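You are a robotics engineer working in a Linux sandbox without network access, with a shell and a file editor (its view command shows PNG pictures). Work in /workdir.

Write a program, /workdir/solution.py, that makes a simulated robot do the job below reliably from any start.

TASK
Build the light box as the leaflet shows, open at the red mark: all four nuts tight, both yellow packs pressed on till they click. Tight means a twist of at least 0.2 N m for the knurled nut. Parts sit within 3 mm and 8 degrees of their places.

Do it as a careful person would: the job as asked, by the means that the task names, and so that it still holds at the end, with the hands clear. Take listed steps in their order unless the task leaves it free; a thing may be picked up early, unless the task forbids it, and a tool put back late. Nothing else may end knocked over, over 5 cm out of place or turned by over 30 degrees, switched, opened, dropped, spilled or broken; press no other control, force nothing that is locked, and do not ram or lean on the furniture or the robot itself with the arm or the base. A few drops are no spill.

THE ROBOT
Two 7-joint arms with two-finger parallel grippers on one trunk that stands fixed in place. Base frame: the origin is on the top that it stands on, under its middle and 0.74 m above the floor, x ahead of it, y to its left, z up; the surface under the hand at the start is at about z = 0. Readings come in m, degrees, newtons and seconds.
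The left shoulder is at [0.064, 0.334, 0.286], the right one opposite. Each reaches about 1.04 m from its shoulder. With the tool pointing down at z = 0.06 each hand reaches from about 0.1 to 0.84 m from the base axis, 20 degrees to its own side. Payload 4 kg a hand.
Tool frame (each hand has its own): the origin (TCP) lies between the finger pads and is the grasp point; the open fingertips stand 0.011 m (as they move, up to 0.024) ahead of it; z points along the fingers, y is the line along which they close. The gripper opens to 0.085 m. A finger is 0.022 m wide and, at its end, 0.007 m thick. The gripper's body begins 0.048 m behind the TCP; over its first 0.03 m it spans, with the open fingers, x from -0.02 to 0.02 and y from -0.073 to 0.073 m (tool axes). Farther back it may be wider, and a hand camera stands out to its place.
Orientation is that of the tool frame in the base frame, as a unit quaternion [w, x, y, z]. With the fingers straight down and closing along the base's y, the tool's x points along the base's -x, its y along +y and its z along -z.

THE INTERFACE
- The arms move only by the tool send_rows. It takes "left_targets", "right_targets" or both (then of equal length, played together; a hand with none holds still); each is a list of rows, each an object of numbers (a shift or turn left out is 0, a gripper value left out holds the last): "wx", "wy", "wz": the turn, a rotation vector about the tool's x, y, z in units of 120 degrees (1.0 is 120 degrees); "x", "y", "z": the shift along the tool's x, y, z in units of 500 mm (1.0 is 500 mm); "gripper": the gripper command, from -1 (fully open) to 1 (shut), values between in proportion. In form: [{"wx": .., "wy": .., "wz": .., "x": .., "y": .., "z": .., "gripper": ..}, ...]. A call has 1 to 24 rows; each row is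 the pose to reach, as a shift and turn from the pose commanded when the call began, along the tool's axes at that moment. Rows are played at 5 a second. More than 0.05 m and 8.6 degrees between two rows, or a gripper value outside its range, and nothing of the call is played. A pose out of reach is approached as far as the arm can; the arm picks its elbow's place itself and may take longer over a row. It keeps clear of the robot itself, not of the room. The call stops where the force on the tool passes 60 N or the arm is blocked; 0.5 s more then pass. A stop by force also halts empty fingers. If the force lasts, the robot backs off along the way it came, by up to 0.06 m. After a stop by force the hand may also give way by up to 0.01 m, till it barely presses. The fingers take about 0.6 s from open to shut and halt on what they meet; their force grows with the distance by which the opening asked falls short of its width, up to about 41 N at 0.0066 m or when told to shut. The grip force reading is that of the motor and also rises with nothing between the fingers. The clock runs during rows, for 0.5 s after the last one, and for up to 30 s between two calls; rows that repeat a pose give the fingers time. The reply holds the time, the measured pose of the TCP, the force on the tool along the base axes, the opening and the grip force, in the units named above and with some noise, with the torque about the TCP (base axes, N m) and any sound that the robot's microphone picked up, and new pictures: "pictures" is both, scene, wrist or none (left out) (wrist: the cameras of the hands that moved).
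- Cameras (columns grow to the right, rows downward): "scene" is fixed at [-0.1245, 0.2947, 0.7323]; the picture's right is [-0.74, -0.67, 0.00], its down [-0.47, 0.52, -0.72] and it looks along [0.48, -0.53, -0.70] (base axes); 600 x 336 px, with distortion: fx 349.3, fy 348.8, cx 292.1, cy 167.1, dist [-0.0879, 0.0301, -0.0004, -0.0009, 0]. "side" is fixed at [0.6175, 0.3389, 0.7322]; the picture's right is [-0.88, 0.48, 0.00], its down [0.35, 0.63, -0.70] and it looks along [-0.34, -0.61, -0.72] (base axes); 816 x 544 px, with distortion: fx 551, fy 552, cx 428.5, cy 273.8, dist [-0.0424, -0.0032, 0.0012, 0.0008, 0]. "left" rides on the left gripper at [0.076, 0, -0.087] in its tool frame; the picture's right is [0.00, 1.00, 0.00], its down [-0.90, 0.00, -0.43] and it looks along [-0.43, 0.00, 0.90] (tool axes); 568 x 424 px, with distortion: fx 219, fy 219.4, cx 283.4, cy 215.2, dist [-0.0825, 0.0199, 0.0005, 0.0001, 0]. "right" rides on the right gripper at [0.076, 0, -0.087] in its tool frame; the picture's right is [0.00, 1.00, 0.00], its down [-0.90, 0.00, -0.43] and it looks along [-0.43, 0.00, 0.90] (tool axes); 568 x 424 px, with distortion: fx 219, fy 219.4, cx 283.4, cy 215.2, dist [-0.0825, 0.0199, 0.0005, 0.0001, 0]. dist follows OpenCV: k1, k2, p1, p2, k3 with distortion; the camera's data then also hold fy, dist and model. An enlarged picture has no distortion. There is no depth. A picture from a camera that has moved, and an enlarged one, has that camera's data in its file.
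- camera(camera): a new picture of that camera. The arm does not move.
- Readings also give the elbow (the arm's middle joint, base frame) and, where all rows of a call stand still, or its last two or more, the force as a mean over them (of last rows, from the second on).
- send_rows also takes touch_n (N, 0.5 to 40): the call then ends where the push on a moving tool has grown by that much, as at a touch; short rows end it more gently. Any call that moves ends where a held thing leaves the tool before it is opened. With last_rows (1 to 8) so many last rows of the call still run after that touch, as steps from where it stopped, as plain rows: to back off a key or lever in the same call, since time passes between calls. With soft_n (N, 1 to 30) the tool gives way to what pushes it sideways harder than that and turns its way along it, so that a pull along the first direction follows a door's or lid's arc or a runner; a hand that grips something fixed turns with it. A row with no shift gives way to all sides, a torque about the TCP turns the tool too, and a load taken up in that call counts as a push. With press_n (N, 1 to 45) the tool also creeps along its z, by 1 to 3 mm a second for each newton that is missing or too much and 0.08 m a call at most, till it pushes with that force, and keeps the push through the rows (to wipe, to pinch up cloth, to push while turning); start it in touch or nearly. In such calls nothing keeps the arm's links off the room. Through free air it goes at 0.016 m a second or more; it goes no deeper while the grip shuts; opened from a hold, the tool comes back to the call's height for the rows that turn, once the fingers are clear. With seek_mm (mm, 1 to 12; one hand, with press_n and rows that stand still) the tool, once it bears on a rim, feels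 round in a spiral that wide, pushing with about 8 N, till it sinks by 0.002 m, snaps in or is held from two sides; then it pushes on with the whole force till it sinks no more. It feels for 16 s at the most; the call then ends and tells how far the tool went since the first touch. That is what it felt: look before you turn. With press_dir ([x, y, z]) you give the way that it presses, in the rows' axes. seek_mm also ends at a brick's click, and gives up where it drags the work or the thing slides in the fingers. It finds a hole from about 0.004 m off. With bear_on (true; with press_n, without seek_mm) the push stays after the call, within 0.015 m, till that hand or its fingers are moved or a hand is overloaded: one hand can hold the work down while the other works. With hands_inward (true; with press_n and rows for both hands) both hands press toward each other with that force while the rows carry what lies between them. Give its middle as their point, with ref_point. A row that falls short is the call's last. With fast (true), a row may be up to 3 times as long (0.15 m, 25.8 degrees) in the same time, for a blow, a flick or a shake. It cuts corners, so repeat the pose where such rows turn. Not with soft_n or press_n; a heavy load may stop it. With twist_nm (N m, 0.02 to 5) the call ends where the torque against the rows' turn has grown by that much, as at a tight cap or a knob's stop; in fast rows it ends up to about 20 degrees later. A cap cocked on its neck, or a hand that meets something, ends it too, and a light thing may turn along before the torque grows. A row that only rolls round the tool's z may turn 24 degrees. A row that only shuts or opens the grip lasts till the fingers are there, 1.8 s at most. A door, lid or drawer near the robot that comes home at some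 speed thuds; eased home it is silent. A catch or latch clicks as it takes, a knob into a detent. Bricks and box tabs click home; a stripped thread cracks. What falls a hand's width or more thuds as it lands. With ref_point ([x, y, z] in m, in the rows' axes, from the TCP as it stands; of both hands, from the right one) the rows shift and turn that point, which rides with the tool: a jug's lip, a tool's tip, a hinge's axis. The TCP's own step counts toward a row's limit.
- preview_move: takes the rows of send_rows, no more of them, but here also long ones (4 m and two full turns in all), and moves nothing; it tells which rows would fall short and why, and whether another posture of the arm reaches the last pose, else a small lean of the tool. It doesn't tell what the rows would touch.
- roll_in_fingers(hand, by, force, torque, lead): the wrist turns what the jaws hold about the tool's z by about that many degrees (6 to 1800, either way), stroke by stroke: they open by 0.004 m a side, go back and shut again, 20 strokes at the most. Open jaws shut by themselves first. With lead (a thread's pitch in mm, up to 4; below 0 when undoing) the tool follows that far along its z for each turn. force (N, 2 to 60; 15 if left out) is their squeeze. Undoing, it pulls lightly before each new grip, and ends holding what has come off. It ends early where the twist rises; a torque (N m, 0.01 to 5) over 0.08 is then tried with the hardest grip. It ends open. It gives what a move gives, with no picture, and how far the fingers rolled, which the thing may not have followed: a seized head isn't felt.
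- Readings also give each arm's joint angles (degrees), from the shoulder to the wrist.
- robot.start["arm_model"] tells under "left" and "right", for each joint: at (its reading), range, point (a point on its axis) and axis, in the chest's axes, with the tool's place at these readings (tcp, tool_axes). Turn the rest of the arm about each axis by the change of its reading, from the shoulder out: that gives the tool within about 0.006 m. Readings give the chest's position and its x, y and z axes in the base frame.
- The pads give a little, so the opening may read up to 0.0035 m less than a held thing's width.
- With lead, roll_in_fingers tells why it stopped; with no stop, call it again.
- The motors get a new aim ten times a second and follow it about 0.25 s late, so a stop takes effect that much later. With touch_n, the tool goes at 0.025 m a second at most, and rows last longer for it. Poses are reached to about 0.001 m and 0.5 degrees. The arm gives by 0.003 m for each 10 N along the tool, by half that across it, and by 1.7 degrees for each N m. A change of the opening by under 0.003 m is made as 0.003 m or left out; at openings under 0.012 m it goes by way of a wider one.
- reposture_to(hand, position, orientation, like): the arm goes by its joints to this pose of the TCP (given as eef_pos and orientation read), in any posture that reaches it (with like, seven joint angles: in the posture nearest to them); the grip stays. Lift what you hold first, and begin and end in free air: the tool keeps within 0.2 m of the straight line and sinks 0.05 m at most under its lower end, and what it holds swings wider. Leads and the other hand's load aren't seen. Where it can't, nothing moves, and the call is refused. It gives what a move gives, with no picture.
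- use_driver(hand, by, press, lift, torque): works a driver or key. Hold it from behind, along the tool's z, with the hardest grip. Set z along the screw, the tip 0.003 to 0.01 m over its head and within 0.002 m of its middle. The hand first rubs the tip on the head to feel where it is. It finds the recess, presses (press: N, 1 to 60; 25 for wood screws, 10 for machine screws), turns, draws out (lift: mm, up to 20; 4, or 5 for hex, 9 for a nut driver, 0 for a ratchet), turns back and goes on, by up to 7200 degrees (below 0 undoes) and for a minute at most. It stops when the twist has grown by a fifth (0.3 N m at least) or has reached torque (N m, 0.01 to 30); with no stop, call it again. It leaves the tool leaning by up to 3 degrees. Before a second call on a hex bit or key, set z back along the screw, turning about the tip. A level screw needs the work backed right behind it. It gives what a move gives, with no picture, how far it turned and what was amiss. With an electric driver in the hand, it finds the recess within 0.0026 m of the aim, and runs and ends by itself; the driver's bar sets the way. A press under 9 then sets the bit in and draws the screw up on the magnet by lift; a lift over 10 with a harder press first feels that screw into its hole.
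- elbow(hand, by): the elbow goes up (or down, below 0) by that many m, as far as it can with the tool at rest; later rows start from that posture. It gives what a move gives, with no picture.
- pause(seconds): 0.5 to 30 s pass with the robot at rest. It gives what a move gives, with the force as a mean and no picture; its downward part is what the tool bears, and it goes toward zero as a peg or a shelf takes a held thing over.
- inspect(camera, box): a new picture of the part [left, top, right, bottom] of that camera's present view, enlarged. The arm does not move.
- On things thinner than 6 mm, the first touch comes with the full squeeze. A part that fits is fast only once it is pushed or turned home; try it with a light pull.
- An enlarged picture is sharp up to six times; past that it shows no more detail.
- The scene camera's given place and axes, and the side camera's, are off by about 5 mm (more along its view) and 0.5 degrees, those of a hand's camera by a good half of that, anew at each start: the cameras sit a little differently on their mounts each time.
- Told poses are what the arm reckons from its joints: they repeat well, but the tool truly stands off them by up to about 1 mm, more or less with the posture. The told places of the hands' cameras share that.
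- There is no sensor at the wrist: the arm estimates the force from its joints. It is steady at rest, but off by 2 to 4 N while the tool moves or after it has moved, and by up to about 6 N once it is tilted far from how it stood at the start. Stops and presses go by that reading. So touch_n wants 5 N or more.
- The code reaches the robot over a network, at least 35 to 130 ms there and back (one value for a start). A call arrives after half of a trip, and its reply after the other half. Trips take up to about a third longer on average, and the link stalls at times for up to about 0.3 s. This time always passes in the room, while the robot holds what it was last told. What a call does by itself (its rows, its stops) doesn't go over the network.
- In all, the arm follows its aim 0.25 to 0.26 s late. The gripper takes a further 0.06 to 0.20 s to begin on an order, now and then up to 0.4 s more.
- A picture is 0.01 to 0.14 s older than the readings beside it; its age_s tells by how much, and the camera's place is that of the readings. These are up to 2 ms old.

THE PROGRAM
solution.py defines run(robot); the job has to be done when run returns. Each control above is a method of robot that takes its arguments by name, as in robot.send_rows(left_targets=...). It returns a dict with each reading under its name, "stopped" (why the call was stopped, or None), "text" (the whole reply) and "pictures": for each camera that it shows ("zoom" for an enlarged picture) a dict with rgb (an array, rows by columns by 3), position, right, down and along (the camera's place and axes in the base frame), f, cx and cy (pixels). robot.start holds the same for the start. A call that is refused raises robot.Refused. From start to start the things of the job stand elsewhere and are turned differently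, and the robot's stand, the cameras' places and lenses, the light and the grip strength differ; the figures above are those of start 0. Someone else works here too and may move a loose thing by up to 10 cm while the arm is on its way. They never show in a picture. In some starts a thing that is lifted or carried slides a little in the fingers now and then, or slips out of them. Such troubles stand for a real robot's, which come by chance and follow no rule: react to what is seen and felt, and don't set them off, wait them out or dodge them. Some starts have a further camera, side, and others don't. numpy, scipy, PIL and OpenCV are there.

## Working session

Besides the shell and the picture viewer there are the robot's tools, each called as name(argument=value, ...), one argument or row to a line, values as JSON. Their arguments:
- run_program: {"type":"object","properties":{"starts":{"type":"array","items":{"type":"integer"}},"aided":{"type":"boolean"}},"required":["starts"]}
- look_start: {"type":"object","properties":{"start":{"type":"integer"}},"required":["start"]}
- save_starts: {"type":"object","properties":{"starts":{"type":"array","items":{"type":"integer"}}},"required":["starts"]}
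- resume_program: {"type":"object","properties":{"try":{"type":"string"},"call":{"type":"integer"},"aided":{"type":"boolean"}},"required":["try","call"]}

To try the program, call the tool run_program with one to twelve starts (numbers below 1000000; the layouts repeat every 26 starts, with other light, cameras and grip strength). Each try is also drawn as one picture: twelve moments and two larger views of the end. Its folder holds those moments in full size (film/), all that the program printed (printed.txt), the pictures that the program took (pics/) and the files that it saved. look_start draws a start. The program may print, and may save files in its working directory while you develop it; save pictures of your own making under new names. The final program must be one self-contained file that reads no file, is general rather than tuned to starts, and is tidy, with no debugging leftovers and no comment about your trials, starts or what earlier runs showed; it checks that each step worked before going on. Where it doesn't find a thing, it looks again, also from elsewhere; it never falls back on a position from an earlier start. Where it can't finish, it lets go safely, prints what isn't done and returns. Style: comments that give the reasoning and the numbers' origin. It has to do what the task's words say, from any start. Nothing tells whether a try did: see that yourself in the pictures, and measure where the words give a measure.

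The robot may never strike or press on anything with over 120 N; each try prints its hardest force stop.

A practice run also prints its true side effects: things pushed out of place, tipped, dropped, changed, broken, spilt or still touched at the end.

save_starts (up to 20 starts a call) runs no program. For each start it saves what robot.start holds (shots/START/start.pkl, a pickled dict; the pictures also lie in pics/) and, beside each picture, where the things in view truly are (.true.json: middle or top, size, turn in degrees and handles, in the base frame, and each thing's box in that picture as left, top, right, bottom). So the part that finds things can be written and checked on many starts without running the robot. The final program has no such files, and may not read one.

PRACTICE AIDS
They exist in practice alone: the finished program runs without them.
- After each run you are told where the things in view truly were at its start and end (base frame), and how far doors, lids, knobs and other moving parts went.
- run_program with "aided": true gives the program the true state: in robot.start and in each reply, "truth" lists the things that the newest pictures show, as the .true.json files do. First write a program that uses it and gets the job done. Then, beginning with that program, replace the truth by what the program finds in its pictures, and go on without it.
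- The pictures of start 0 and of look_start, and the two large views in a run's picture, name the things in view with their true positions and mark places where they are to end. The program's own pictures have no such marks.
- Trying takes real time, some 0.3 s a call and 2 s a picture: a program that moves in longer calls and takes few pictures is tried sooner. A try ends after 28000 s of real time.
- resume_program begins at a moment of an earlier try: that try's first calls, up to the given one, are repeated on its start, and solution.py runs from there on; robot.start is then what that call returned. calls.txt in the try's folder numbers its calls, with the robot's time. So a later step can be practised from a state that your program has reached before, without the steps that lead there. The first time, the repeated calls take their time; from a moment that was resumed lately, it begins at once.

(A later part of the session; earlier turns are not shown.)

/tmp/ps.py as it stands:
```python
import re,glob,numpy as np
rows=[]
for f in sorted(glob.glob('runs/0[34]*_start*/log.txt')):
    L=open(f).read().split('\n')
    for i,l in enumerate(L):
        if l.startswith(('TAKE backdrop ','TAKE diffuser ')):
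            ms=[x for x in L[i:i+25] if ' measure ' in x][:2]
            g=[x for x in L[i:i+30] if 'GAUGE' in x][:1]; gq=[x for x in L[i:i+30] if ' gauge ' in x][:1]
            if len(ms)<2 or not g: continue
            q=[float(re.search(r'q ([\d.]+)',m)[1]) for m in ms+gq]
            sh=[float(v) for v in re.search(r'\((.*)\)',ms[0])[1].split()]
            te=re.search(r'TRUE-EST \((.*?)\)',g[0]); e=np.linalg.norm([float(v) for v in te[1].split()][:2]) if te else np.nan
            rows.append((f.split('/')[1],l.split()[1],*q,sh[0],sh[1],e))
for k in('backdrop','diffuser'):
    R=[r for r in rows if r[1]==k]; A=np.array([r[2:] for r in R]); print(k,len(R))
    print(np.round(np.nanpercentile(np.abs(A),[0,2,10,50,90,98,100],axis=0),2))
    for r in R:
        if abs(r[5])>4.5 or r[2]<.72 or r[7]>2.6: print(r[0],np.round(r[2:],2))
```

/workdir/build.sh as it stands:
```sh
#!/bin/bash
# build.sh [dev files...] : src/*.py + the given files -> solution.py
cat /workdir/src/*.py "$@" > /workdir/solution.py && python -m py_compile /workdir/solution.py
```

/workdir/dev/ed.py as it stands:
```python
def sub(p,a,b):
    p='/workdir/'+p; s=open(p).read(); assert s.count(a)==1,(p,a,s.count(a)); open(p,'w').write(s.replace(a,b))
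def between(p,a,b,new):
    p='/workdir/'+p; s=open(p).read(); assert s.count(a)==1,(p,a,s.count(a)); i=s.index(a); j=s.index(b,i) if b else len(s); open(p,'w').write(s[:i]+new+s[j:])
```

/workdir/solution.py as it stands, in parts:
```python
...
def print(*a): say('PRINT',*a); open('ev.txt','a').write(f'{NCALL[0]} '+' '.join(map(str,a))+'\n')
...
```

run_program(
  starts=[43,44,46,47,39,13,20,12],
  aided=true,
)

```text
start 43: the program ran to its end; ended at 852 s after 417 calls; force stops 0; side effects: none; picture: runs/046_start43/film.png
truly, at the start (base frame, m): light box base middle [0.441, -0.058, 0.078], turned -89.0 degrees; grooved post middle [0.487, -0.213, 0.065], turned -92.0 degrees; grooved post middle [0.485, -0.283, 0.065], turned -92.0 degrees; grooved post middle [0.423, -0.211, 0.065], turned -92.0 degrees; grooved post middle [0.421, -0.281, 0.065], turned -92.0 degrees; diffuser panel middle [0.388, 0.195, 0.059], turned -74.0 degrees; diffuser panel middle [0.426, 0.206, 0.059], turned -74.0 degrees; backdrop panel middle [0.465, 0.217, 0.059], turned -74.0 degrees; sample puck middle [0.491, -0.355, 0.012], turned 163.0 degrees; top rail middle [0.236, 0.186, 0.016], turned -111.0 degrees; light bar middle [0.216, -0.046, 0.02], turned -89.0 degrees; top rail middle [0.288, 0.166, 0.016], turned -111.0 degrees; light bar middle [0.161, -0.008, 0.008], turned -93.0 degrees; knurled nut middle [0.282, -0.161, 0.008], turned -91.0 degrees; knurled nut middle [0.192, -0.223, 0.008], turned -78.0 degrees; knurled nut middle [0.371, -0.278, 0.008], turned 7.0 degrees
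truly, at the end (base frame, m): light box base middle [0.44, -0.058, 0.078], turned -89.0 degrees; grooved post middle [0.507, -0.148, 0.069], turned -89.0 degrees; grooved post middle [0.375, 0.031, 0.069], turned 1.0 degrees; grooved post middle [0.505, 0.032, 0.069], turned 91.0 degrees; grooved post middle [0.376, -0.149, 0.069], turned -89.0 degrees; diffuser panel middle [0.44, 0.032, 0.068], turned -180.0 degrees; diffuser panel middle [0.442, -0.148, 0.068], turned -179.0 degrees; backdrop panel middle [0.506, -0.058, 0.068], turned 91.0 degrees; sample puck middle [0.441, -0.058, 0.02], turned -165.0 degrees; top rail middle [0.442, -0.148, 0.128], turned -180.0 degrees; light bar middle [0.216, -0.046, 0.02], turned -89.0 degrees; top rail middle [0.44, 0.032, 0.128], turned -180.0 degrees; light bar middle [0.161, -0.008, 0.008], turned -93.0 degrees; knurled nut middle [0.282, -0.161, 0.008], turned -91.0 degrees; knurled nut middle [0.192, -0.223, 0.008], turned -78.0 degrees; knurled nut middle [0.371, -0.278, 0.008], turned 7.0 degrees
left 8 calls 415 t 851.1 events 8

start 44: the program ran to its end; ended at 639 s after 342 calls; force stops 0; side effects: none; picture: runs/046_start44/film.png
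truly, at the start (base frame, m): light box base middle [0.419, -0.02, 0.078], turned -99.0 degrees; grooved post middle [0.503, -0.196, 0.065], turned -89.0 degrees; grooved post middle [0.504, -0.266, 0.065], turned -89.0 degrees; grooved post middle [0.439, -0.196, 0.065], turned -89.0 degrees; grooved post middle [0.44, -0.266, 0.065], turned -89.0 degrees; diffuser panel middle [0.366, 0.23, 0.059], turned -89.0 degrees; diffuser panel middle [0.406, 0.231, 0.059], turned -89.0 degrees; backdrop panel middle [0.445, 0.232, 0.059], turned -89.0 degrees; sample puck middle [0.424, -0.355, 0.012], turned -35.0 degrees; top rail middle [0.159, 0.202, 0.016], turned -110.0 degrees; light bar middle [0.186, -0.017, 0.02], turned -104.0 degrees; top rail middle [0.212, 0.183, 0.016], turned -110.0 degrees; light bar middle [0.238, -0.03, 0.02], turned -104.0 degrees; knurled nut middle [0.135, -0.174, 0.008], turned -123.0 degrees; knurled nut middle [0.242, -0.185, 0.008], turned -53.0 degrees; knurled nut middle [0.341, -0.273, 0.008], turned -73.0 degrees
truly, at the end (base frame, m): light box base middle [0.419, -0.02, 0.078], turned -99.0 degrees; grooved post middle [0.498, 0.058, 0.069], turned 82.0 degrees; grooved post middle [0.37, 0.079, 0.069], turned -10.0 degrees; grooved post middle [0.469, -0.12, 0.069], turned 171.0 degrees; grooved post middle [0.341, -0.099, 0.069], turned -11.0 degrees; diffuser panel middle [0.434, 0.068, 0.068], turned 171.0 degrees; diffuser panel middle [0.406, -0.11, 0.068], turned 171.0 degrees; backdrop panel middle [0.484, -0.031, 0.068], turned -100.0 degrees; sample puck middle [0.42, -0.02, 0.02], turned -133.0 degrees; top rail middle [0.434, 0.069, 0.128], turned 170.0 degrees; light bar middle [0.186, -0.017, 0.02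], turned -104.0 degrees; top rail middle [0.405, -0.11, 0.128], turned 170.0 degrees; light bar middle [0.238, -0.03, 0.02], turned -104.0 degrees; knurled nut middle [0.135, -0.174, 0.008], turned -123.0 degrees; knurled nut middle [0.242, -0.185, 0.008], turned -53.0 degrees; knurled nut middle [0.341, -0.273, 0.008], turned -73.0 degrees
left 8 calls 340 t 638.8 events 3

start 46: the program ran to its end; ended at 856 s after 444 calls; force stops 0; side effects: none; picture: runs/046_start46/film.png
truly, at the start (base frame, m): light box base middle [0.403, -0.178, 0.078], turned -89.0 degrees; grooved post middle [0.488, -0.363, 0.065], turned -102.0 degrees; grooved post middle [0.473, -0.432, 0.065], turned -102.0 degrees; grooved post middle [0.425, -0.35, 0.065], turned -102.0 degrees; grooved post middle [0.41, -0.418, 0.065], turned -102.0 degrees; diffuser panel middle [0.371, 0.079, 0.059], turned -83.0 degrees; diffuser panel middle [0.411, 0.084, 0.059], turned -83.0 degrees; backdrop panel middle [0.451, 0.089, 0.059], turned -83.0 degrees; sample puck middle [0.475, -0.521, 0.012], turned 71.0 degrees; top rail middle [0.24, 0.087, 0.016], turned -80.0 degrees; light bar middle [0.23, -0.18, 0.02], turned -90.0 degrees; top rail middle [0.295, 0.096, 0.016], turned -80.0 degrees; light bar middle [0.171, 0.0, 0.008], turned -89.0 degrees; knurled nut middle [0.144, -0.202, 0.008], turned 176.0 degrees; knurled nut middle [0.139, -0.396, 0.008], turned 59.0 degrees; knurled nut middle [0.277, -0.322, 0.008], turned -5.0 degrees
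truly, at the end (base frame, m): light box base middle [0.403, -0.178, 0.078], turned -89.0 degrees; grooved post middle [0.47, -0.267, 0.069], turned -90.0 degrees; grooved post middle [0.337, -0.089, 0.069], turned -89.0 degrees; grooved post middle [0.467, -0.087, 0.069], turned -89.0 degrees; grooved post middle [0.339, -0.269, 0.069], turned -89.0 degrees; diffuser panel middle [0.403, -0.087, 0.068], turned -179.0 degrees; diffuser panel middle [0.405, -0.268, 0.068], turned -179.0 degrees; backdrop panel middle [0.469, -0.176, 0.068], turned -89.0 degrees; sample puck middle [0.404, -0.178, 0.02], turned 131.0 degrees; top rail middle [0.404, -0.269, 0.128], turned -179.0 degrees; light bar middle [0.23, -0.18, 0.02], turned -90.0 degrees; top rail middle [0.401, -0.088, 0.128], turned -179.0 degrees; light bar middle [0.171, 0.0, 0.008], turned -89.0 degrees; knurled nut middle [0.144, -0.202, 0.008], turned 176.0 degrees; knurled nut middle [0.139, -0.396, 0.008], turned 59.0 degrees; knurled nut middle [0.277, -0.322, 0.008], turned -5.0 degrees
left 8 calls 442 t 855.5 events 11

start 47: the program ran to its end; ended at 736 s after 389 calls; force stops 0; side effects: none; picture: runs/046_start47/film.png
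truly, at the start (base frame, m): light box base middle [0.433, -0.184, 0.078], turned -87.0 degrees; grooved post middle [0.484, -0.353, 0.065], turned -96.0 degrees; grooved post middle [0.476, -0.422, 0.065], turned -96.0 degrees; grooved post middle [0.42, -0.345, 0.065], turned -96.0 degrees; grooved post middle [0.413, -0.415, 0.065], turned -96.0 degrees; diffuser panel middle [0.409, 0.056, 0.059], turned -79.0 degrees; diffuser panel middle [0.449, 0.063, 0.059], turned -79.0 degrees; backdrop panel middle [0.488, 0.071, 0.059], turned -79.0 degrees; sample puck middle [0.112, -0.235, 0.012], turned 80.0 degrees; top rail middle [0.261, 0.037, 0.016], turned -100.0 degrees; light bar middle [0.221, -0.16, 0.02], turned -90.0 degrees; top rail middle [0.316, 0.027, 0.016], turned -100.0 degrees; light bar middle [0.174, 0.078, 0.008], turned 87.0 degrees; knurled nut middle [0.225, -0.394, 0.008], turned -49.0 degrees; knurled nut middle [0.213, -0.313, 0.008], turned 171.0 degrees; knurled nut middle [0.286, -0.363, 0.008], turned -74.0 degrees
truly, at the end (base frame, m): light box base middle [0.433, -0.184, 0.078], turned -87.0 degrees; grooved post middle [0.493, -0.091, 0.069], turned -87.0 degrees; grooved post middle [0.373, -0.278, 0.069], turned -87.0 degrees; grooved post middle [0.364, -0.098, 0.069], turned -87.0 degrees; grooved post middle [0.503, -0.271, 0.069], turned -88.0 degrees; diffuser panel middle [0.429, -0.095, 0.068], turned -177.0 degrees; diffuser panel middle [0.438, -0.275, 0.068], turned -177.0 degrees; backdrop panel middle [0.498, -0.181, 0.068], turned -87.0 degrees; sample puck middle [0.433, -0.184, 0.02], turned 113.0 degrees; top rail middle [0.437, -0.275, 0.128], turned -177.0 degrees; light bar middle [0.221, -0.16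, 0.02], turned -90.0 degrees; top rail middle [0.429, -0.095, 0.128], turned -177.0 degrees; light bar middle [0.174, 0.078, 0.008], turned 87.0 degrees; knurled nut middle [0.225, -0.394, 0.008], turned -49.0 degrees; knurled nut middle [0.213, -0.313, 0.008], turned 171.0 degrees; knurled nut middle [0.286, -0.363, 0.008], turned -74.0 degrees
left 8 calls 387 t 735.9 events 6

start 39: the program ran to its end; ended at 779 s after 393 calls; force stops 0; side effects: none; picture: runs/046_start39/film.png
truly, at the start (base frame, m): light box base middle [0.42, -0.22, 0.078], turned -77.0 degrees; grooved post middle [0.483, -0.427, 0.065], turned -100.0 degrees; grooved post middle [0.47, -0.496, 0.065], turned -100.0 degrees; grooved post middle [0.42, -0.415, 0.065], turned -100.0 degrees; grooved post middle [0.407, -0.484, 0.065], turned -100.0 degrees; diffuser panel middle [0.416, 0.037, 0.059], turned -87.0 degrees; diffuser panel middle [0.456, 0.039, 0.059], turned -87.0 degrees; backdrop panel middle [0.495, 0.042, 0.059], turned -87.0 degrees; sample puck middle [0.137, -0.193, 0.012], turned 98.0 degrees; top rail middle [0.155, -0.049, 0.016], turned -67.0 degrees; light bar middle [0.23, -0.23, 0.02], turned -90.0 degrees; top rail middle [0.207, -0.027, 0.016], turned -67.0 degrees; light bar middle [0.162, -0.387, 0.008], turned -85.0 degrees; knurled nut middle [0.23, -0.427, 0.008], turned -79.0 degrees; knurled nut middle [0.225, -0.544, 0.008], turned 121.0 degrees; knurled nut middle [0.285, -0.384, 0.008], turned -39.0 degrees
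truly, at the end (base frame, m): light box base middle [0.42, -0.22, 0.078], turned -77.0 degrees; grooved post middle [0.337, -0.147, 0.069], turned -77.0 degrees; grooved post middle [0.504, -0.294, 0.069], turned -78.0 degrees; grooved post middle [0.377, -0.323, 0.069], turned -77.0 degrees; grooved post middle [0.464, -0.118, 0.069], turned -77.0 degrees; diffuser panel middle [0.401, -0.132, 0.068], turned -167.0 degrees; diffuser panel middle [0.442, -0.308, 0.068], turned -167.0 degrees; backdrop panel middle [0.485, -0.206, 0.068], turned -77.0 degrees; sample puck middle [0.421, -0.221, 0.02], turned 81.0 degrees; top rail middle [0.401, -0.132, 0.128], turned 13.0 degrees; light bar middle [0.23, -0.23, 0.02], turned -90.0 degrees; top rail middle [0.441, -0.309, 0.128], turned -167.0 degrees; light bar middle [0.162, -0.387, 0.008], turned -85.0 degrees; knurled nut middle [0.23, -0.427, 0.008], turned -79.0 degrees; knurled nut middle [0.225, -0.544, 0.008], turned 121.0 degrees; knurled nut middle [0.285, -0.384, 0.008], turned -39.0 degrees
left 8 calls 391 t 778.9 events 7

start 13: the program ran to its end; ended at 805 s after 423 calls; force stops 0; side effects: none; picture: runs/046_start13/film.png
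truly, at the start (base frame, m): light box base middle [0.42, -0.22, 0.078], turned -77.0 degrees; grooved post middle [0.483, -0.427, 0.065], turned -100.0 degrees; grooved post middle [0.47, -0.496, 0.065], turned -100.0 degrees; grooved post middle [0.42, -0.415, 0.065], turned -100.0 degrees; grooved post middle [0.407, -0.484, 0.065], turned -100.0 degrees; diffuser panel middle [0.416, 0.037, 0.059], turned -87.0 degrees; diffuser panel middle [0.456, 0.04, 0.059], turned -87.0 degrees; backdrop panel middle [0.495, 0.042, 0.059], turned -87.0 degrees; sample puck middle [0.137, -0.193, 0.012], turned 98.0 degrees; top rail middle [0.155, -0.049, 0.016], turned -67.0 degrees; light bar middle [0.23, -0.23, 0.02], turned -90.0 degrees; top rail middle [0.207, -0.027, 0.016], turned -67.0 degrees; light bar middle [0.162, -0.387, 0.008], turned -85.0 degrees; knurled nut middle [0.23, -0.427, 0.008], turned -79.0 degrees; knurled nut middle [0.225, -0.544, 0.008], turned 121.0 degrees; knurled nut middle [0.285, -0.384, 0.008], turned -39.0 degrees
truly, at the end (base frame, m): light box base middle [0.421, -0.22, 0.078], turned -77.0 degrees; grooved post middle [0.377, -0.323, 0.069], turned -78.0 degrees; grooved post middle [0.504, -0.294, 0.069], turned -77.0 degrees; grooved post middle [0.337, -0.148, 0.069], turned -77.0 degrees; grooved post middle [0.464, -0.118, 0.069], turned -78.0 degrees; diffuser panel middle [0.441, -0.309, 0.068], turned -167.0 degrees; diffuser panel middle [0.401, -0.133, 0.068], turned -167.0 degrees; backdrop panel middle [0.484, -0.206, 0.068], turned -77.0 degrees; sample puck middle [0.421, -0.221, 0.02], turned 66.0 degrees; top rail middle [0.401, -0.132, 0.128], turned 13.0 degrees; light bar middle [0.23, -0.23, 0.02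], turned -90.0 degrees; top rail middle [0.442, -0.308, 0.128], turned -167.0 degrees; light bar middle [0.162, -0.387, 0.008], turned -85.0 degrees; knurled nut middle [0.23, -0.427, 0.008], turned -79.0 degrees; knurled nut middle [0.225, -0.544, 0.008], turned 121.0 degrees; knurled nut middle [0.285, -0.384, 0.008], turned -39.0 degrees
left 8 calls 421 t 804.0 events 5

start 20: the program ran to its end; ended at 792 s after 415 calls; force stops 0; side effects: none; picture: runs/046_start20/film.png
truly, at the start (base frame, m): light box base middle [0.403, -0.178, 0.078], turned -89.0 degrees; grooved post middle [0.488, -0.363, 0.065], turned -102.0 degrees; grooved post middle [0.473, -0.431, 0.065], turned -102.0 degrees; grooved post middle [0.425, -0.349, 0.065], turned -102.0 degrees; grooved post middle [0.41, -0.418, 0.065], turned -102.0 degrees; diffuser panel middle [0.371, 0.079, 0.059], turned -83.0 degrees; diffuser panel middle [0.411, 0.084, 0.059], turned -83.0 degrees; backdrop panel middle [0.451, 0.089, 0.059], turned -83.0 degrees; sample puck middle [0.475, -0.52, 0.012], turned 71.0 degrees; top rail middle [0.24, 0.087, 0.016], turned -80.0 degrees; light bar middle [0.23, -0.18, 0.02], turned -90.0 degrees; top rail middle [0.295, 0.096, 0.016], turned -80.0 degrees; light bar middle [0.171, 0.0, 0.008], turned -89.0 degrees; knurled nut middle [0.144, -0.202, 0.008], turned 176.0 degrees; knurled nut middle [0.139, -0.396, 0.008], turned 59.0 degrees; knurled nut middle [0.277, -0.322, 0.008], turned -5.0 degrees
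truly, at the end (base frame, m): light box base middle [0.403, -0.178, 0.078], turned -89.0 degrees; grooved post middle [0.47, -0.267, 0.069], turned -89.0 degrees; grooved post middle [0.34, -0.269, 0.069], turned -90.0 degrees; grooved post middle [0.467, -0.087, 0.069], turned -89.0 degrees; grooved post middle [0.337, -0.089, 0.069], turned -89.0 degrees; diffuser panel middle [0.403, -0.087, 0.068], turned -179.0 degrees; diffuser panel middle [0.405, -0.268, 0.068], turned -179.0 degrees; backdrop panel middle [0.469, -0.177, 0.068], turned -89.0 degrees; sample puck middle [0.404, -0.178, 0.02], turned -123.0 degrees; top rail middle [0.405, -0.268, 0.128], turned -179.0 degrees; light bar middle [0.23, -0.18, 0.02], turned -90.0 degrees; top rail middle [0.402, -0.088, 0.128], turned -179.0 degrees; light bar middle [0.171, 0.0, 0.008], turned -89.0 degrees; knurled nut middle [0.144, -0.202, 0.008], turned 176.0 degrees; knurled nut middle [0.139, -0.396, 0.008], turned 59.0 degrees; knurled nut middle [0.277, -0.322, 0.008], turned -5.0 degrees
left 8 calls 413 t 791.8 events 8

start 12: the program ran to its end; ended at 676 s after 361 calls; force stops 0; side effects: none; picture: runs/046_start12/film.png
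truly, at the start (base frame, m): light box base middle [0.408, -0.311, 0.078], turned -90.0 degrees; grooved post middle [0.471, -0.523, 0.065], turned -89.0 degrees; grooved post middle [0.472, -0.593, 0.065], turned -89.0 degrees; grooved post middle [0.407, -0.524, 0.065], turned -89.0 degrees; grooved post middle [0.408, -0.594, 0.065], turned -89.0 degrees; diffuser panel middle [0.405, -0.086, 0.059], turned -79.0 degrees; diffuser panel middle [0.444, -0.079, 0.059], turned -79.0 degrees; backdrop panel middle [0.484, -0.071, 0.059], turned -79.0 degrees; sample puck middle [0.3, -0.683, 0.012], turned -41.0 degrees; top rail middle [0.213, -0.117, 0.016], turned -59.0 degrees; light bar middle [0.232, -0.311, 0.02], turned -89.0 degrees; top rail middle [0.261, -0.087, 0.016], turned -59.0 degrees; light bar middle [0.225, -0.463, 0.008], turned 1.0 degrees; knurled nut middle [0.237, -0.519, 0.008], turned -43.0 degrees; knurled nut middle [0.112, -0.52, 0.008], turned -49.0 degrees; knurled nut middle [0.306, -0.507, 0.008], turned -79.0 degrees
truly, at the end (base frame, m): light box base middle [0.408, -0.312, 0.078], turned -90.0 degrees; grooved post middle [0.343, -0.221, 0.069], turned -90.0 degrees; grooved post middle [0.473, -0.402, 0.069], turned -91.0 degrees; grooved post middle [0.342, -0.401, 0.069], turned -91.0 degrees; grooved post middle [0.473, -0.221, 0.069], turned -90.0 degrees; diffuser panel middle [0.409, -0.221, 0.068], turned 180.0 degrees; diffuser panel middle [0.407, -0.402, 0.068], turned 180.0 degrees; backdrop panel middle [0.474, -0.311, 0.068], turned -90.0 degrees; sample puck middle [0.408, -0.312, 0.02], turned -101.0 degrees; top rail middle [0.408, -0.402, 0.128], turned 180.0 degrees; light bar middle [0.232, -0.311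, 0.02], turned -89.0 degrees; top rail middle [0.409, -0.221, 0.128], turned 180.0 degrees; light bar middle [0.225, -0.463, 0.008], turned 1.0 degrees; knurled nut middle [0.237, -0.519, 0.008], turned -43.0 degrees; knurled nut middle [0.112, -0.52, 0.008], turned -49.0 degrees; knurled nut middle [0.306, -0.507, 0.008], turned -79.0 degrees
left 8 calls 359 t 675.8 events 4
```

```bash
cd /workdir; for s in 43 44 46 47 39 13 20 12; do echo "== $s: $(grep -v 'inject\|exam\|odd' runs/046_start$s/ev.txt | cut -c1-70 | tr '\n' '|')"; grep -E "inject|LOWER (back|diff)|SHOWN" runs/046_start$s/log.txt | sed -E 's/PRINT inject (.)[a-z]* /\n  \1/; s/LOWER [a-z]* (.)[a-z]* .*/\1/; s/  SHOWN TRUE-EST //; s/ tilt /t/' | tr '\n' ' '; echo; done
```

```text
== 43: 31 puck: the puck isn't where it was|195 backdrop: the backdrop met something above its place|312 diffuser: the diffuser met something above its place|
   b10 T    d6 F (-1.3 0.8 0.7)t0 T    d-9 T 
== 44: 
   b7 F (-0.3 -0.9 -0.2)t12 T    d-7 F (-0.2 -1.0 -2.6)t6 T    d-5 F (-0.5 -0.5 0.5)t0 T 
== 46: 42 puck: the part slipped out of the jaws|277 diffuser: the diffuser met something above its place|345 diffuser: the diffuser met something above its place|
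   b-11 F (0.3 -0.0 -1.4)t10 T    d12 T    d8 T 
== 47: 216 diffuser: the diffuser met something above its place|290 diffuser: the diffuser met something above its place|
   b-11 F (0.4 -0.1 -5.0)t10 T    d8 T    d13 T 
== 39: 214 diffuser: the diffuser met something above its place|288 diffuser: the diffuser met something above its place|
   b-8 F (-0.7 0.7 1.1)t0 T    d-10 T    d14 T 
== 13: 256 diffuser: the diffuser met something above its place|324 diffuser: the diffuser met something above its place|
   b5 F (-0.3 0.2 -3.2)t0 F (-0.4 0.1 -3.4)t0 F (-0.9 0.2 -1.9)t1 T    d-12 T    d-13 T 
== 20: 30 puck: the puck isn't where it was|242 diffuser: the diffuser met something above its place|316 diffuser: the diffuser met something above its place|
   b-7 F (0.4 1.0 -1.5)t0 T    d10 T    d10 T 
== 12: 262 diffuser: the diffuser met something above its place|
   b-10 F (-0.5 0.7 -4.7)t7 T    d7 F (0.5 -0.1 0.0)t0 T    d10 T 
```

```bash
cd /workdir && grep -h -A1 "puck isn't" runs/046_start{43,20}/ev.txt | cut -c1-100; sed -i "s#runs/0\[34\]\*_start#runs/046_start#" /tmp/ps.py; python /tmp/ps.py; ./build.sh; awk 'length>130{print FILENAME": "FNR": "length}' solution.py; python -m pyflakes solution.py 2>&1 | head; grep -n -i -E "trial|earlier run|start [0-9]|debug|truth|open\(" solution.py
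```

```text
31 puck: the puck isn't where it was
   exam 14 puck q 0.69 (546.4 -384.1 12.1) tilt 1 TRUE-EST (0.6 2.1 -0.1) tilt 0
--
30 puck: the puck isn't where it was
   exam 12 puck q 0.74 (413.1 -483.1 14.0) tilt 0 TRUE-EST (-0.1 0.1 -2.0) tilt 0
backdrop 9
[[ 0.6   0.76  0.74  1.2   0.    0.51]
 [ 0.6   0.77  0.75  1.3   0.22  0.52]
 [ 0.62  0.83  0.79  1.68  1.12  0.57]
 [ 0.64  0.9   0.86  5.    3.2   0.91]
 [ 0.73  0.94  0.9   7.8   8.2   1.49]
 [ 0.75  0.96  0.91  8.44 11.4   1.63]
 [ 0.75  0.96  0.91  8.6  12.2   1.66]]
046_start12 [ 0.73  0.93  0.9  -5.5   4.8   0.58]
046_start20 [0.64 0.91 0.84 5.6  7.2  0.71]
046_start39 [ 0.66  0.86  0.91 -7.6  -0.    1.21]
046_start43 [ 0.62  0.9   0.9  -2.2   3.2   1.44]
046_start43 [0.63 0.93 0.86 8.6  6.8  1.66]
046_start44 [ 0.6   0.96  0.74  1.8  12.2   0.91]
046_start46 [0.69 0.85 0.8  5.   3.2  0.51]
046_start47 [ 0.62  0.89  0.86  2.6  -2.2   0.64]
diffuser 28
[[ 0.41  0.61  0.76  3.2   0.3   0.22]
 [ 0.41  0.72  0.78  3.85  0.46  0.22]
 [ 0.51  0.84  0.86  4.78  1.45  0.29]
 [ 0.6   0.87  0.91  8.    6.05  0.64]
 [ 0.65  0.92  0.96 10.23 14.26  1.33]
 [ 0.67  0.94  0.96 10.35 17.43  1.8 ]
 [ 0.68  0.97  0.97 10.4  19.7   2.06]]
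046_start12 [ 0.67  0.92  0.92  4.5  -6.4   0.64]
046_start12 [ 0.62  0.91  0.91 -8.8  10.5   0.32]
046_start12 [  0.6    0.91   0.88   5.4  -11.2    0.51]
046_start13 [ 0.68  0.92  0.91 10.4   5.9   0.32]
046_start13 [ 0.6   0.85  0.93 10.3  -2.4   0.42]
046_start13 [  0.63   0.86   0.92   3.2  -10.8    0.78]
046_start13 [ 0.48  0.81  0.87  6.6  -9.4   0.22]
046_start20 [0.59 0.87 0.96 5.5  0.6  0.63]
046_start20 [0.61 0.9  0.89 8.4  0.3  0.41]
046_start20 [ 0.57  0.84  0.96  9.   -6.2   0.64]
046_start20 [0.54 0.85 0.88 9.9  8.3  0.58]
046_start39 [ 0.63  0.97  0.8  10.1  -3.5   0.57]
046_start39 [ 0.64  0.92  0.96  7.2  -5.1   0.85]
046_start39 [ 0.6   0.91  0.95  8.7  -6.6   0.94]
046_start39 [  0.53   0.87   0.97  10.3  -15.1    0.63]
046_start43 [ 0.56  0.85  0.95  9.8  -4.8   1.5 ]
046_start43 [ 0.41  0.85  0.94  7.5  -7.1   1.58]
046_start43 [ 0.52  0.84  0.96  8.   15.5   1.24]
046_start44 [ 0.41  0.61  0.76 -8.    3.3   2.06]
046_start44 [ 0.53  0.84  0.84  7.7  -1.1   1.25]
046_start46 [0.66 0.84 0.88 5.1  4.9  0.22]
046_start46 [ 0.62  0.91  0.91  4.9  -1.6   0.78]
046_start46 [ 0.61  0.9   0.87  5.   13.9   0.36]
046_start46 [ 0.63  0.88  0.9  10.2  11.6   0.45]
046_start47 [ 0.57  0.86  0.9   4.4  -4.9   0.22]
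046_start47 [ 0.52  0.91  0.89  9.2  19.7   1.08]
046_start47 [ 0.57  0.9   0.94  7.1  -5.6   0.78]
046_start47 [ 0.54  0.84  0.94 10.2  -5.5   0.81]
python3.13: No module named pyflakes
```

```bash
cd /workdir && sed -n 22,102p src/10_base.py; sed -n 1,45p src/40_arm.py; sed -n 62,131p src/40_arm.py
```

```text
MM = 0.001
UP = np.array([0.0, 0.0, 1.0])


class Trouble(Exception):
    """A step went wrong in a way that its caller may try again."""


# ---------------------------------------------------------------- geometry

def frame(p=(0, 0, 0), R=None):
    T = np.eye(4)
    T[:3, 3] = p
    if R is not None:
        T[:3, :3] = R
    return T


def rot(axis, degrees):
    return frame(R=Rotation.from_euler(axis, degrees, degrees=True).as_matrix())


def flat(x, y, z, yaw):
    return frame((x, y, z)) @ rot("z", yaw)


def shifted(T, d):
    return frame(d) @ T


def inv(T):
    return frame(-T[:3, :3].T @ T[:3, 3], T[:3, :3].T)


def apply(T, P):
    return np.asarray(P, float) @ T[:3, :3].T + T[:3, 3]


def twist(v):
    """Six numbers (shift in m, rotation vector in rad) as a frame."""
    return frame(v[:3], Rotation.from_rotvec(v[3:]).as_matrix())


def untwist(T):
    return np.r_[T[:3, 3], Rotation.from_matrix(T[:3, :3]).as_rotvec()]


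def yaw_of(T):
    return np.degrees(np.arctan2(T[1, 0], T[0, 0]))


def upright(T):
    return flat(*T[:3, 3], yaw_of(T))


def wrap(angle, period=360.0):
    return (angle + period / 2) % period - period / 2


def apart(A, B):
    return np.linalg.norm(A[:2, 3] - B[:2, 3])


def unit(v):
    return v / np.maximum(np.linalg.norm(v, axis=-1, keepdims=True), 1e-12)


def hand_pose(p, yaw, lean=0.0):
    """Fingers down, the hand camera on the side that yaw points to; lean tips
    the wrist toward the camera's side, about the line along which the jaws close."""
    return flat(*p, yaw) @ rot("y", lean) @ rot("x", 180)


def above(hand, height):
    """The hand drawn back upward in the plane of its pads, as it has to for a part that leans sideways."""
    return shifted(hand, unit(UP - hand[:3, 1] * hand[2, 1]) * height)


def lean_of(T):
    return np.degrees(np.arctan2(-T[2, 0], -T[2, 2]))


# ---------------------------------------------------------------- the arm

# From the arm model: the right shoulder, and the lengths of upper arm, forearm and wrist to TCP.
SHOULDER = np.array([0.06, -0.33, 0.286])
UPPER_ARM, FOREARM, HAND_LENGTH = 0.4208, 0.3143, 0.3095
ELBOW = 0.088  # the housings round it reach 0.084 m from the told point
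OPEN = 0.085


def azimuth(p):
    return np.degrees(np.arctan2(p[1] - SHOULDER[1], p[0] - SHOULDER[0]))


def posture(T, side=1):
    """Joint angles for a hand pose with the elbow up, in the upright plane through
    shoulder and wrist, where it can't swing into the wall.  side is -1 for the left arm."""
    wrist = T[:3, 3] - HAND_LENGTH * T[:3, 2] - SHOULDER * [1, side, 1]
    heading, d = np.degrees(np.arctan2(wrist[1], wrist[0])), np.linalg.norm(wrist)

    def angle(p, q, opposite):
        return np.degrees(np.arccos(np.clip((p * p + q * q - opposite ** 2) / (2 * p * q), -1, 1)))

    elbow = 180 - angle(UPPER_ARM, FOREARM, d)
    shoulder = np.degrees(np.arccos(wrist[2] / d)) - angle(UPPER_ARM, d, FOREARM)
    rest = inv(rot("z", heading) @ rot("y", shoulder + elbow)) @ T @ rot("z", 180)
    a, b, c = Rotation.from_matrix(rest[:3, :3]).as_euler("ZYZ", degrees=True)
    if abs(a) > 90:
        a, b, c = wrap(a + 180), -b, wrap(c + 180)
    return np.array([heading * side, shoulder, 0, elbow, -a * side, b, -c * side])


def links(q):
    """Elbow and hand frames of the right arm in such a posture."""
    elbow = frame(SHOULDER) @ rot("z", q[0]) @ rot("y", q[1]) @ frame(UP * UPPER_ARM)
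    wrist = elbow @ rot("y", q[3]) @ frame(UP * FOREARM) @ rot("z", -q[4]) @ rot("y", q[5])
    return elbow, wrist @ frame(UP * HAND_LENGTH) @ rot("z", 180 - q[6])


def tips_ahead(opening):
    """How far the fingertips stand ahead of the TCP: 11 mm when open, 24 mm when shut, on 57 mm links."""
    return 0.011 + 0.057 * (np.sqrt(1 - (0.64 - max(OPEN - opening, 0) / 0.114) ** 2) - 0.768)


    """The robot wouldn't carry out a call; nothing has moved."""


class Arm:
    """The right arm.  Rows count from the pose last commanded, which is kept as aim."""

    def __init__(self, robot):
        self.robot, self.state = robot, dict(robot.start)
        self.aim = self.pose
        self.holding = None  # the width of what the jaws hold
        self.heard = ""

    def call(self, control, aim=None, **arguments):
        try:
            reply = getattr(self.robot, control)(**arguments)
        except self.robot.Refused as refusal:
            raise Refused(f"{control} was refused: {refusal}")
        self.state.update(reply)
        self.heard += " ".join(line for line in reply["text"].splitlines() if line.startswith("heard"))
        stopped = reply["stopped"] or ("out of reach" if "out of reach" in reply["text"] else None)
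        self.aim = self.pose if stopped or aim is None else aim
        if self.holding and self.opening < min(self.holding / 2, self.holding - 2 * MM):
            # The jaws open at once, since they may have closed on the rod down which the part slid.
            self.grip(max(self.holding + 0.01, 0.03))
            raise Dropped("the part slipped out of the jaws")
        return stopped

    @property
    def pose(self):
        w, x, y, z = self.state["right_orientation"]
        return frame(self.state["right_eef_pos"], Rotation.from_quat([x, y, z, w]).as_matrix())

    @property
    def opening(self):
        return self.state["right_grip_width"]

    @property
    def force(self):
        """How hard the tool bears down."""
        return self.state["right_contact_force"][2]

    def picture(self, camera, box=None):
        self.call("inspect", self.aim, camera=camera, box=box) if box else self.call("camera", self.aim, camera=camera)
        return self.state["pictures"]["zoom" if box else camera]

    def reposture(self, T, hand="right"):
        x, y, z, w = Rotation.from_matrix(T[:3, :3]).as_quat().tolist()
        return self.call("reposture_to", T if hand == "right" else self.aim, hand=hand, position=T[:3, 3].tolist(),
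                         orientation=[w, x, y, z], like=posture(T, 1 if hand == "right" else -1).tolist())

    def play(self, poses, **options):
        rows = [dict(zip(("x", "y", "z", "wx", "wy", "wz"),
                         (untwist(inv(self.aim) @ T) / np.repeat([0.5, 120 * DEG], 3)).tolist())) for T in poses]
        return self.call("send_rows", None if "press_n" in options else poses[-1], right_targets=rows, **options)

    def move(self, T, step=0.02, **options):
        """A straight line to T, step metres (or four times as many radians) a row."""
        start = self.aim
        way = untwist(inv(start) @ T)
        n = max(1, int(np.ceil(max(np.linalg.norm(way[:3]), np.linalg.norm(way[3:]) / 4) / step)))
        poses = [start @ twist(way * (i + 1) / n) for i in range(n)]
        for i in range(0, n, 24):
            stopped = self.play(poses[i:i + 24], **options)
            if stopped:
                return stopped
        return None

    def grip(self, opening):
        self.holding = None
        self.call("send_rows", self.aim, right_targets=[{"gripper": float(np.clip(1 - 2 * opening / OPEN, -1, 1))}])
```

```bash
cd /workdir && grep -n "press_n" solution.py; python - <<'E'
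import ast,re,collections
s=open('/workdir/solution.py').read(); t=ast.parse(s)
names=collections.Counter(re.findall(r'[A-Za-z_]\w*',re.sub(r'#.*|""".*?"""','',s)))
defs=set()
for n in ast.walk(t):
    if isinstance(n,(ast.FunctionDef,ast.ClassDef)): defs.add(n.name)
    if isinstance(n,ast.Name) and isinstance(n.ctx,ast.Store): defs.add(n.id)
    if isinstance(n,ast.Attribute) and isinstance(n.ctx,ast.Store): defs.add(n.attr)
    if isinstance(n,ast.alias): defs.add(n.asname or n.name)
print([d for d in defs if names[d]<2])
for f in ast.walk(t):
    if isinstance(f,ast.FunctionDef):
        st={n.id for n in ast.walk(f) if isinstance(n,ast.Name) and isinstance(n.ctx,ast.Store)}|{a.arg for a in f.args.args}
        ld={n.id for n in ast.walk(f) if isinstance(n,ast.Name) and isinstance(n.ctx,ast.Load)}
        if st-ld-{'_','self'}: print(f.name,st-ld-{'_','self'})
E
```

```text
681:        return self.call("send_rows", None if "press_n" in options else poses[-1], right_targets=rows, **options)
[]
```

```bash
cd /workdir && python - <<'E'
exec(open('/workdir/dev/ed.py').read())
sub('src/40_arm.py','None if "press_n" in options else poses[-1]','poses[-1]')
E
./build.sh && md5sum solution.py && tail -n 22 solution.py && cp solution.py dev/final_v1.py
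```

```text
2266cbfd213d1d0d01083642b7912a28  solution.py
                view = self.look(apply(room.base, BASE.corners) + UP * BAR_TOP, 14)
                unseen = [t for t in unseen
                          if fit([view], t.kind.shape, room.base @ t.pose, on_table(3 * MM), room.bodies(t)).quality < 0.4]
        return [t.kind.name for t in unseen]

    def leave(self):
        """Empty the hand, take it well clear of everything and tell how the job stands."""
        undone = [step.kind.name for step in self.todo]
        with suppress(Trouble):
            self.put_back()
            undone = undone or self.review()
        with suppress(Trouble):
            self.travel(hand_pose([0.35, -0.17, 0.35], 0))
        print("not done: " + ", ".join(undone) if undone else "the light box is built")


def run(robot):
    builder = Builder(robot)
    try:
        builder.work()
    finally:
        builder.leave()
```

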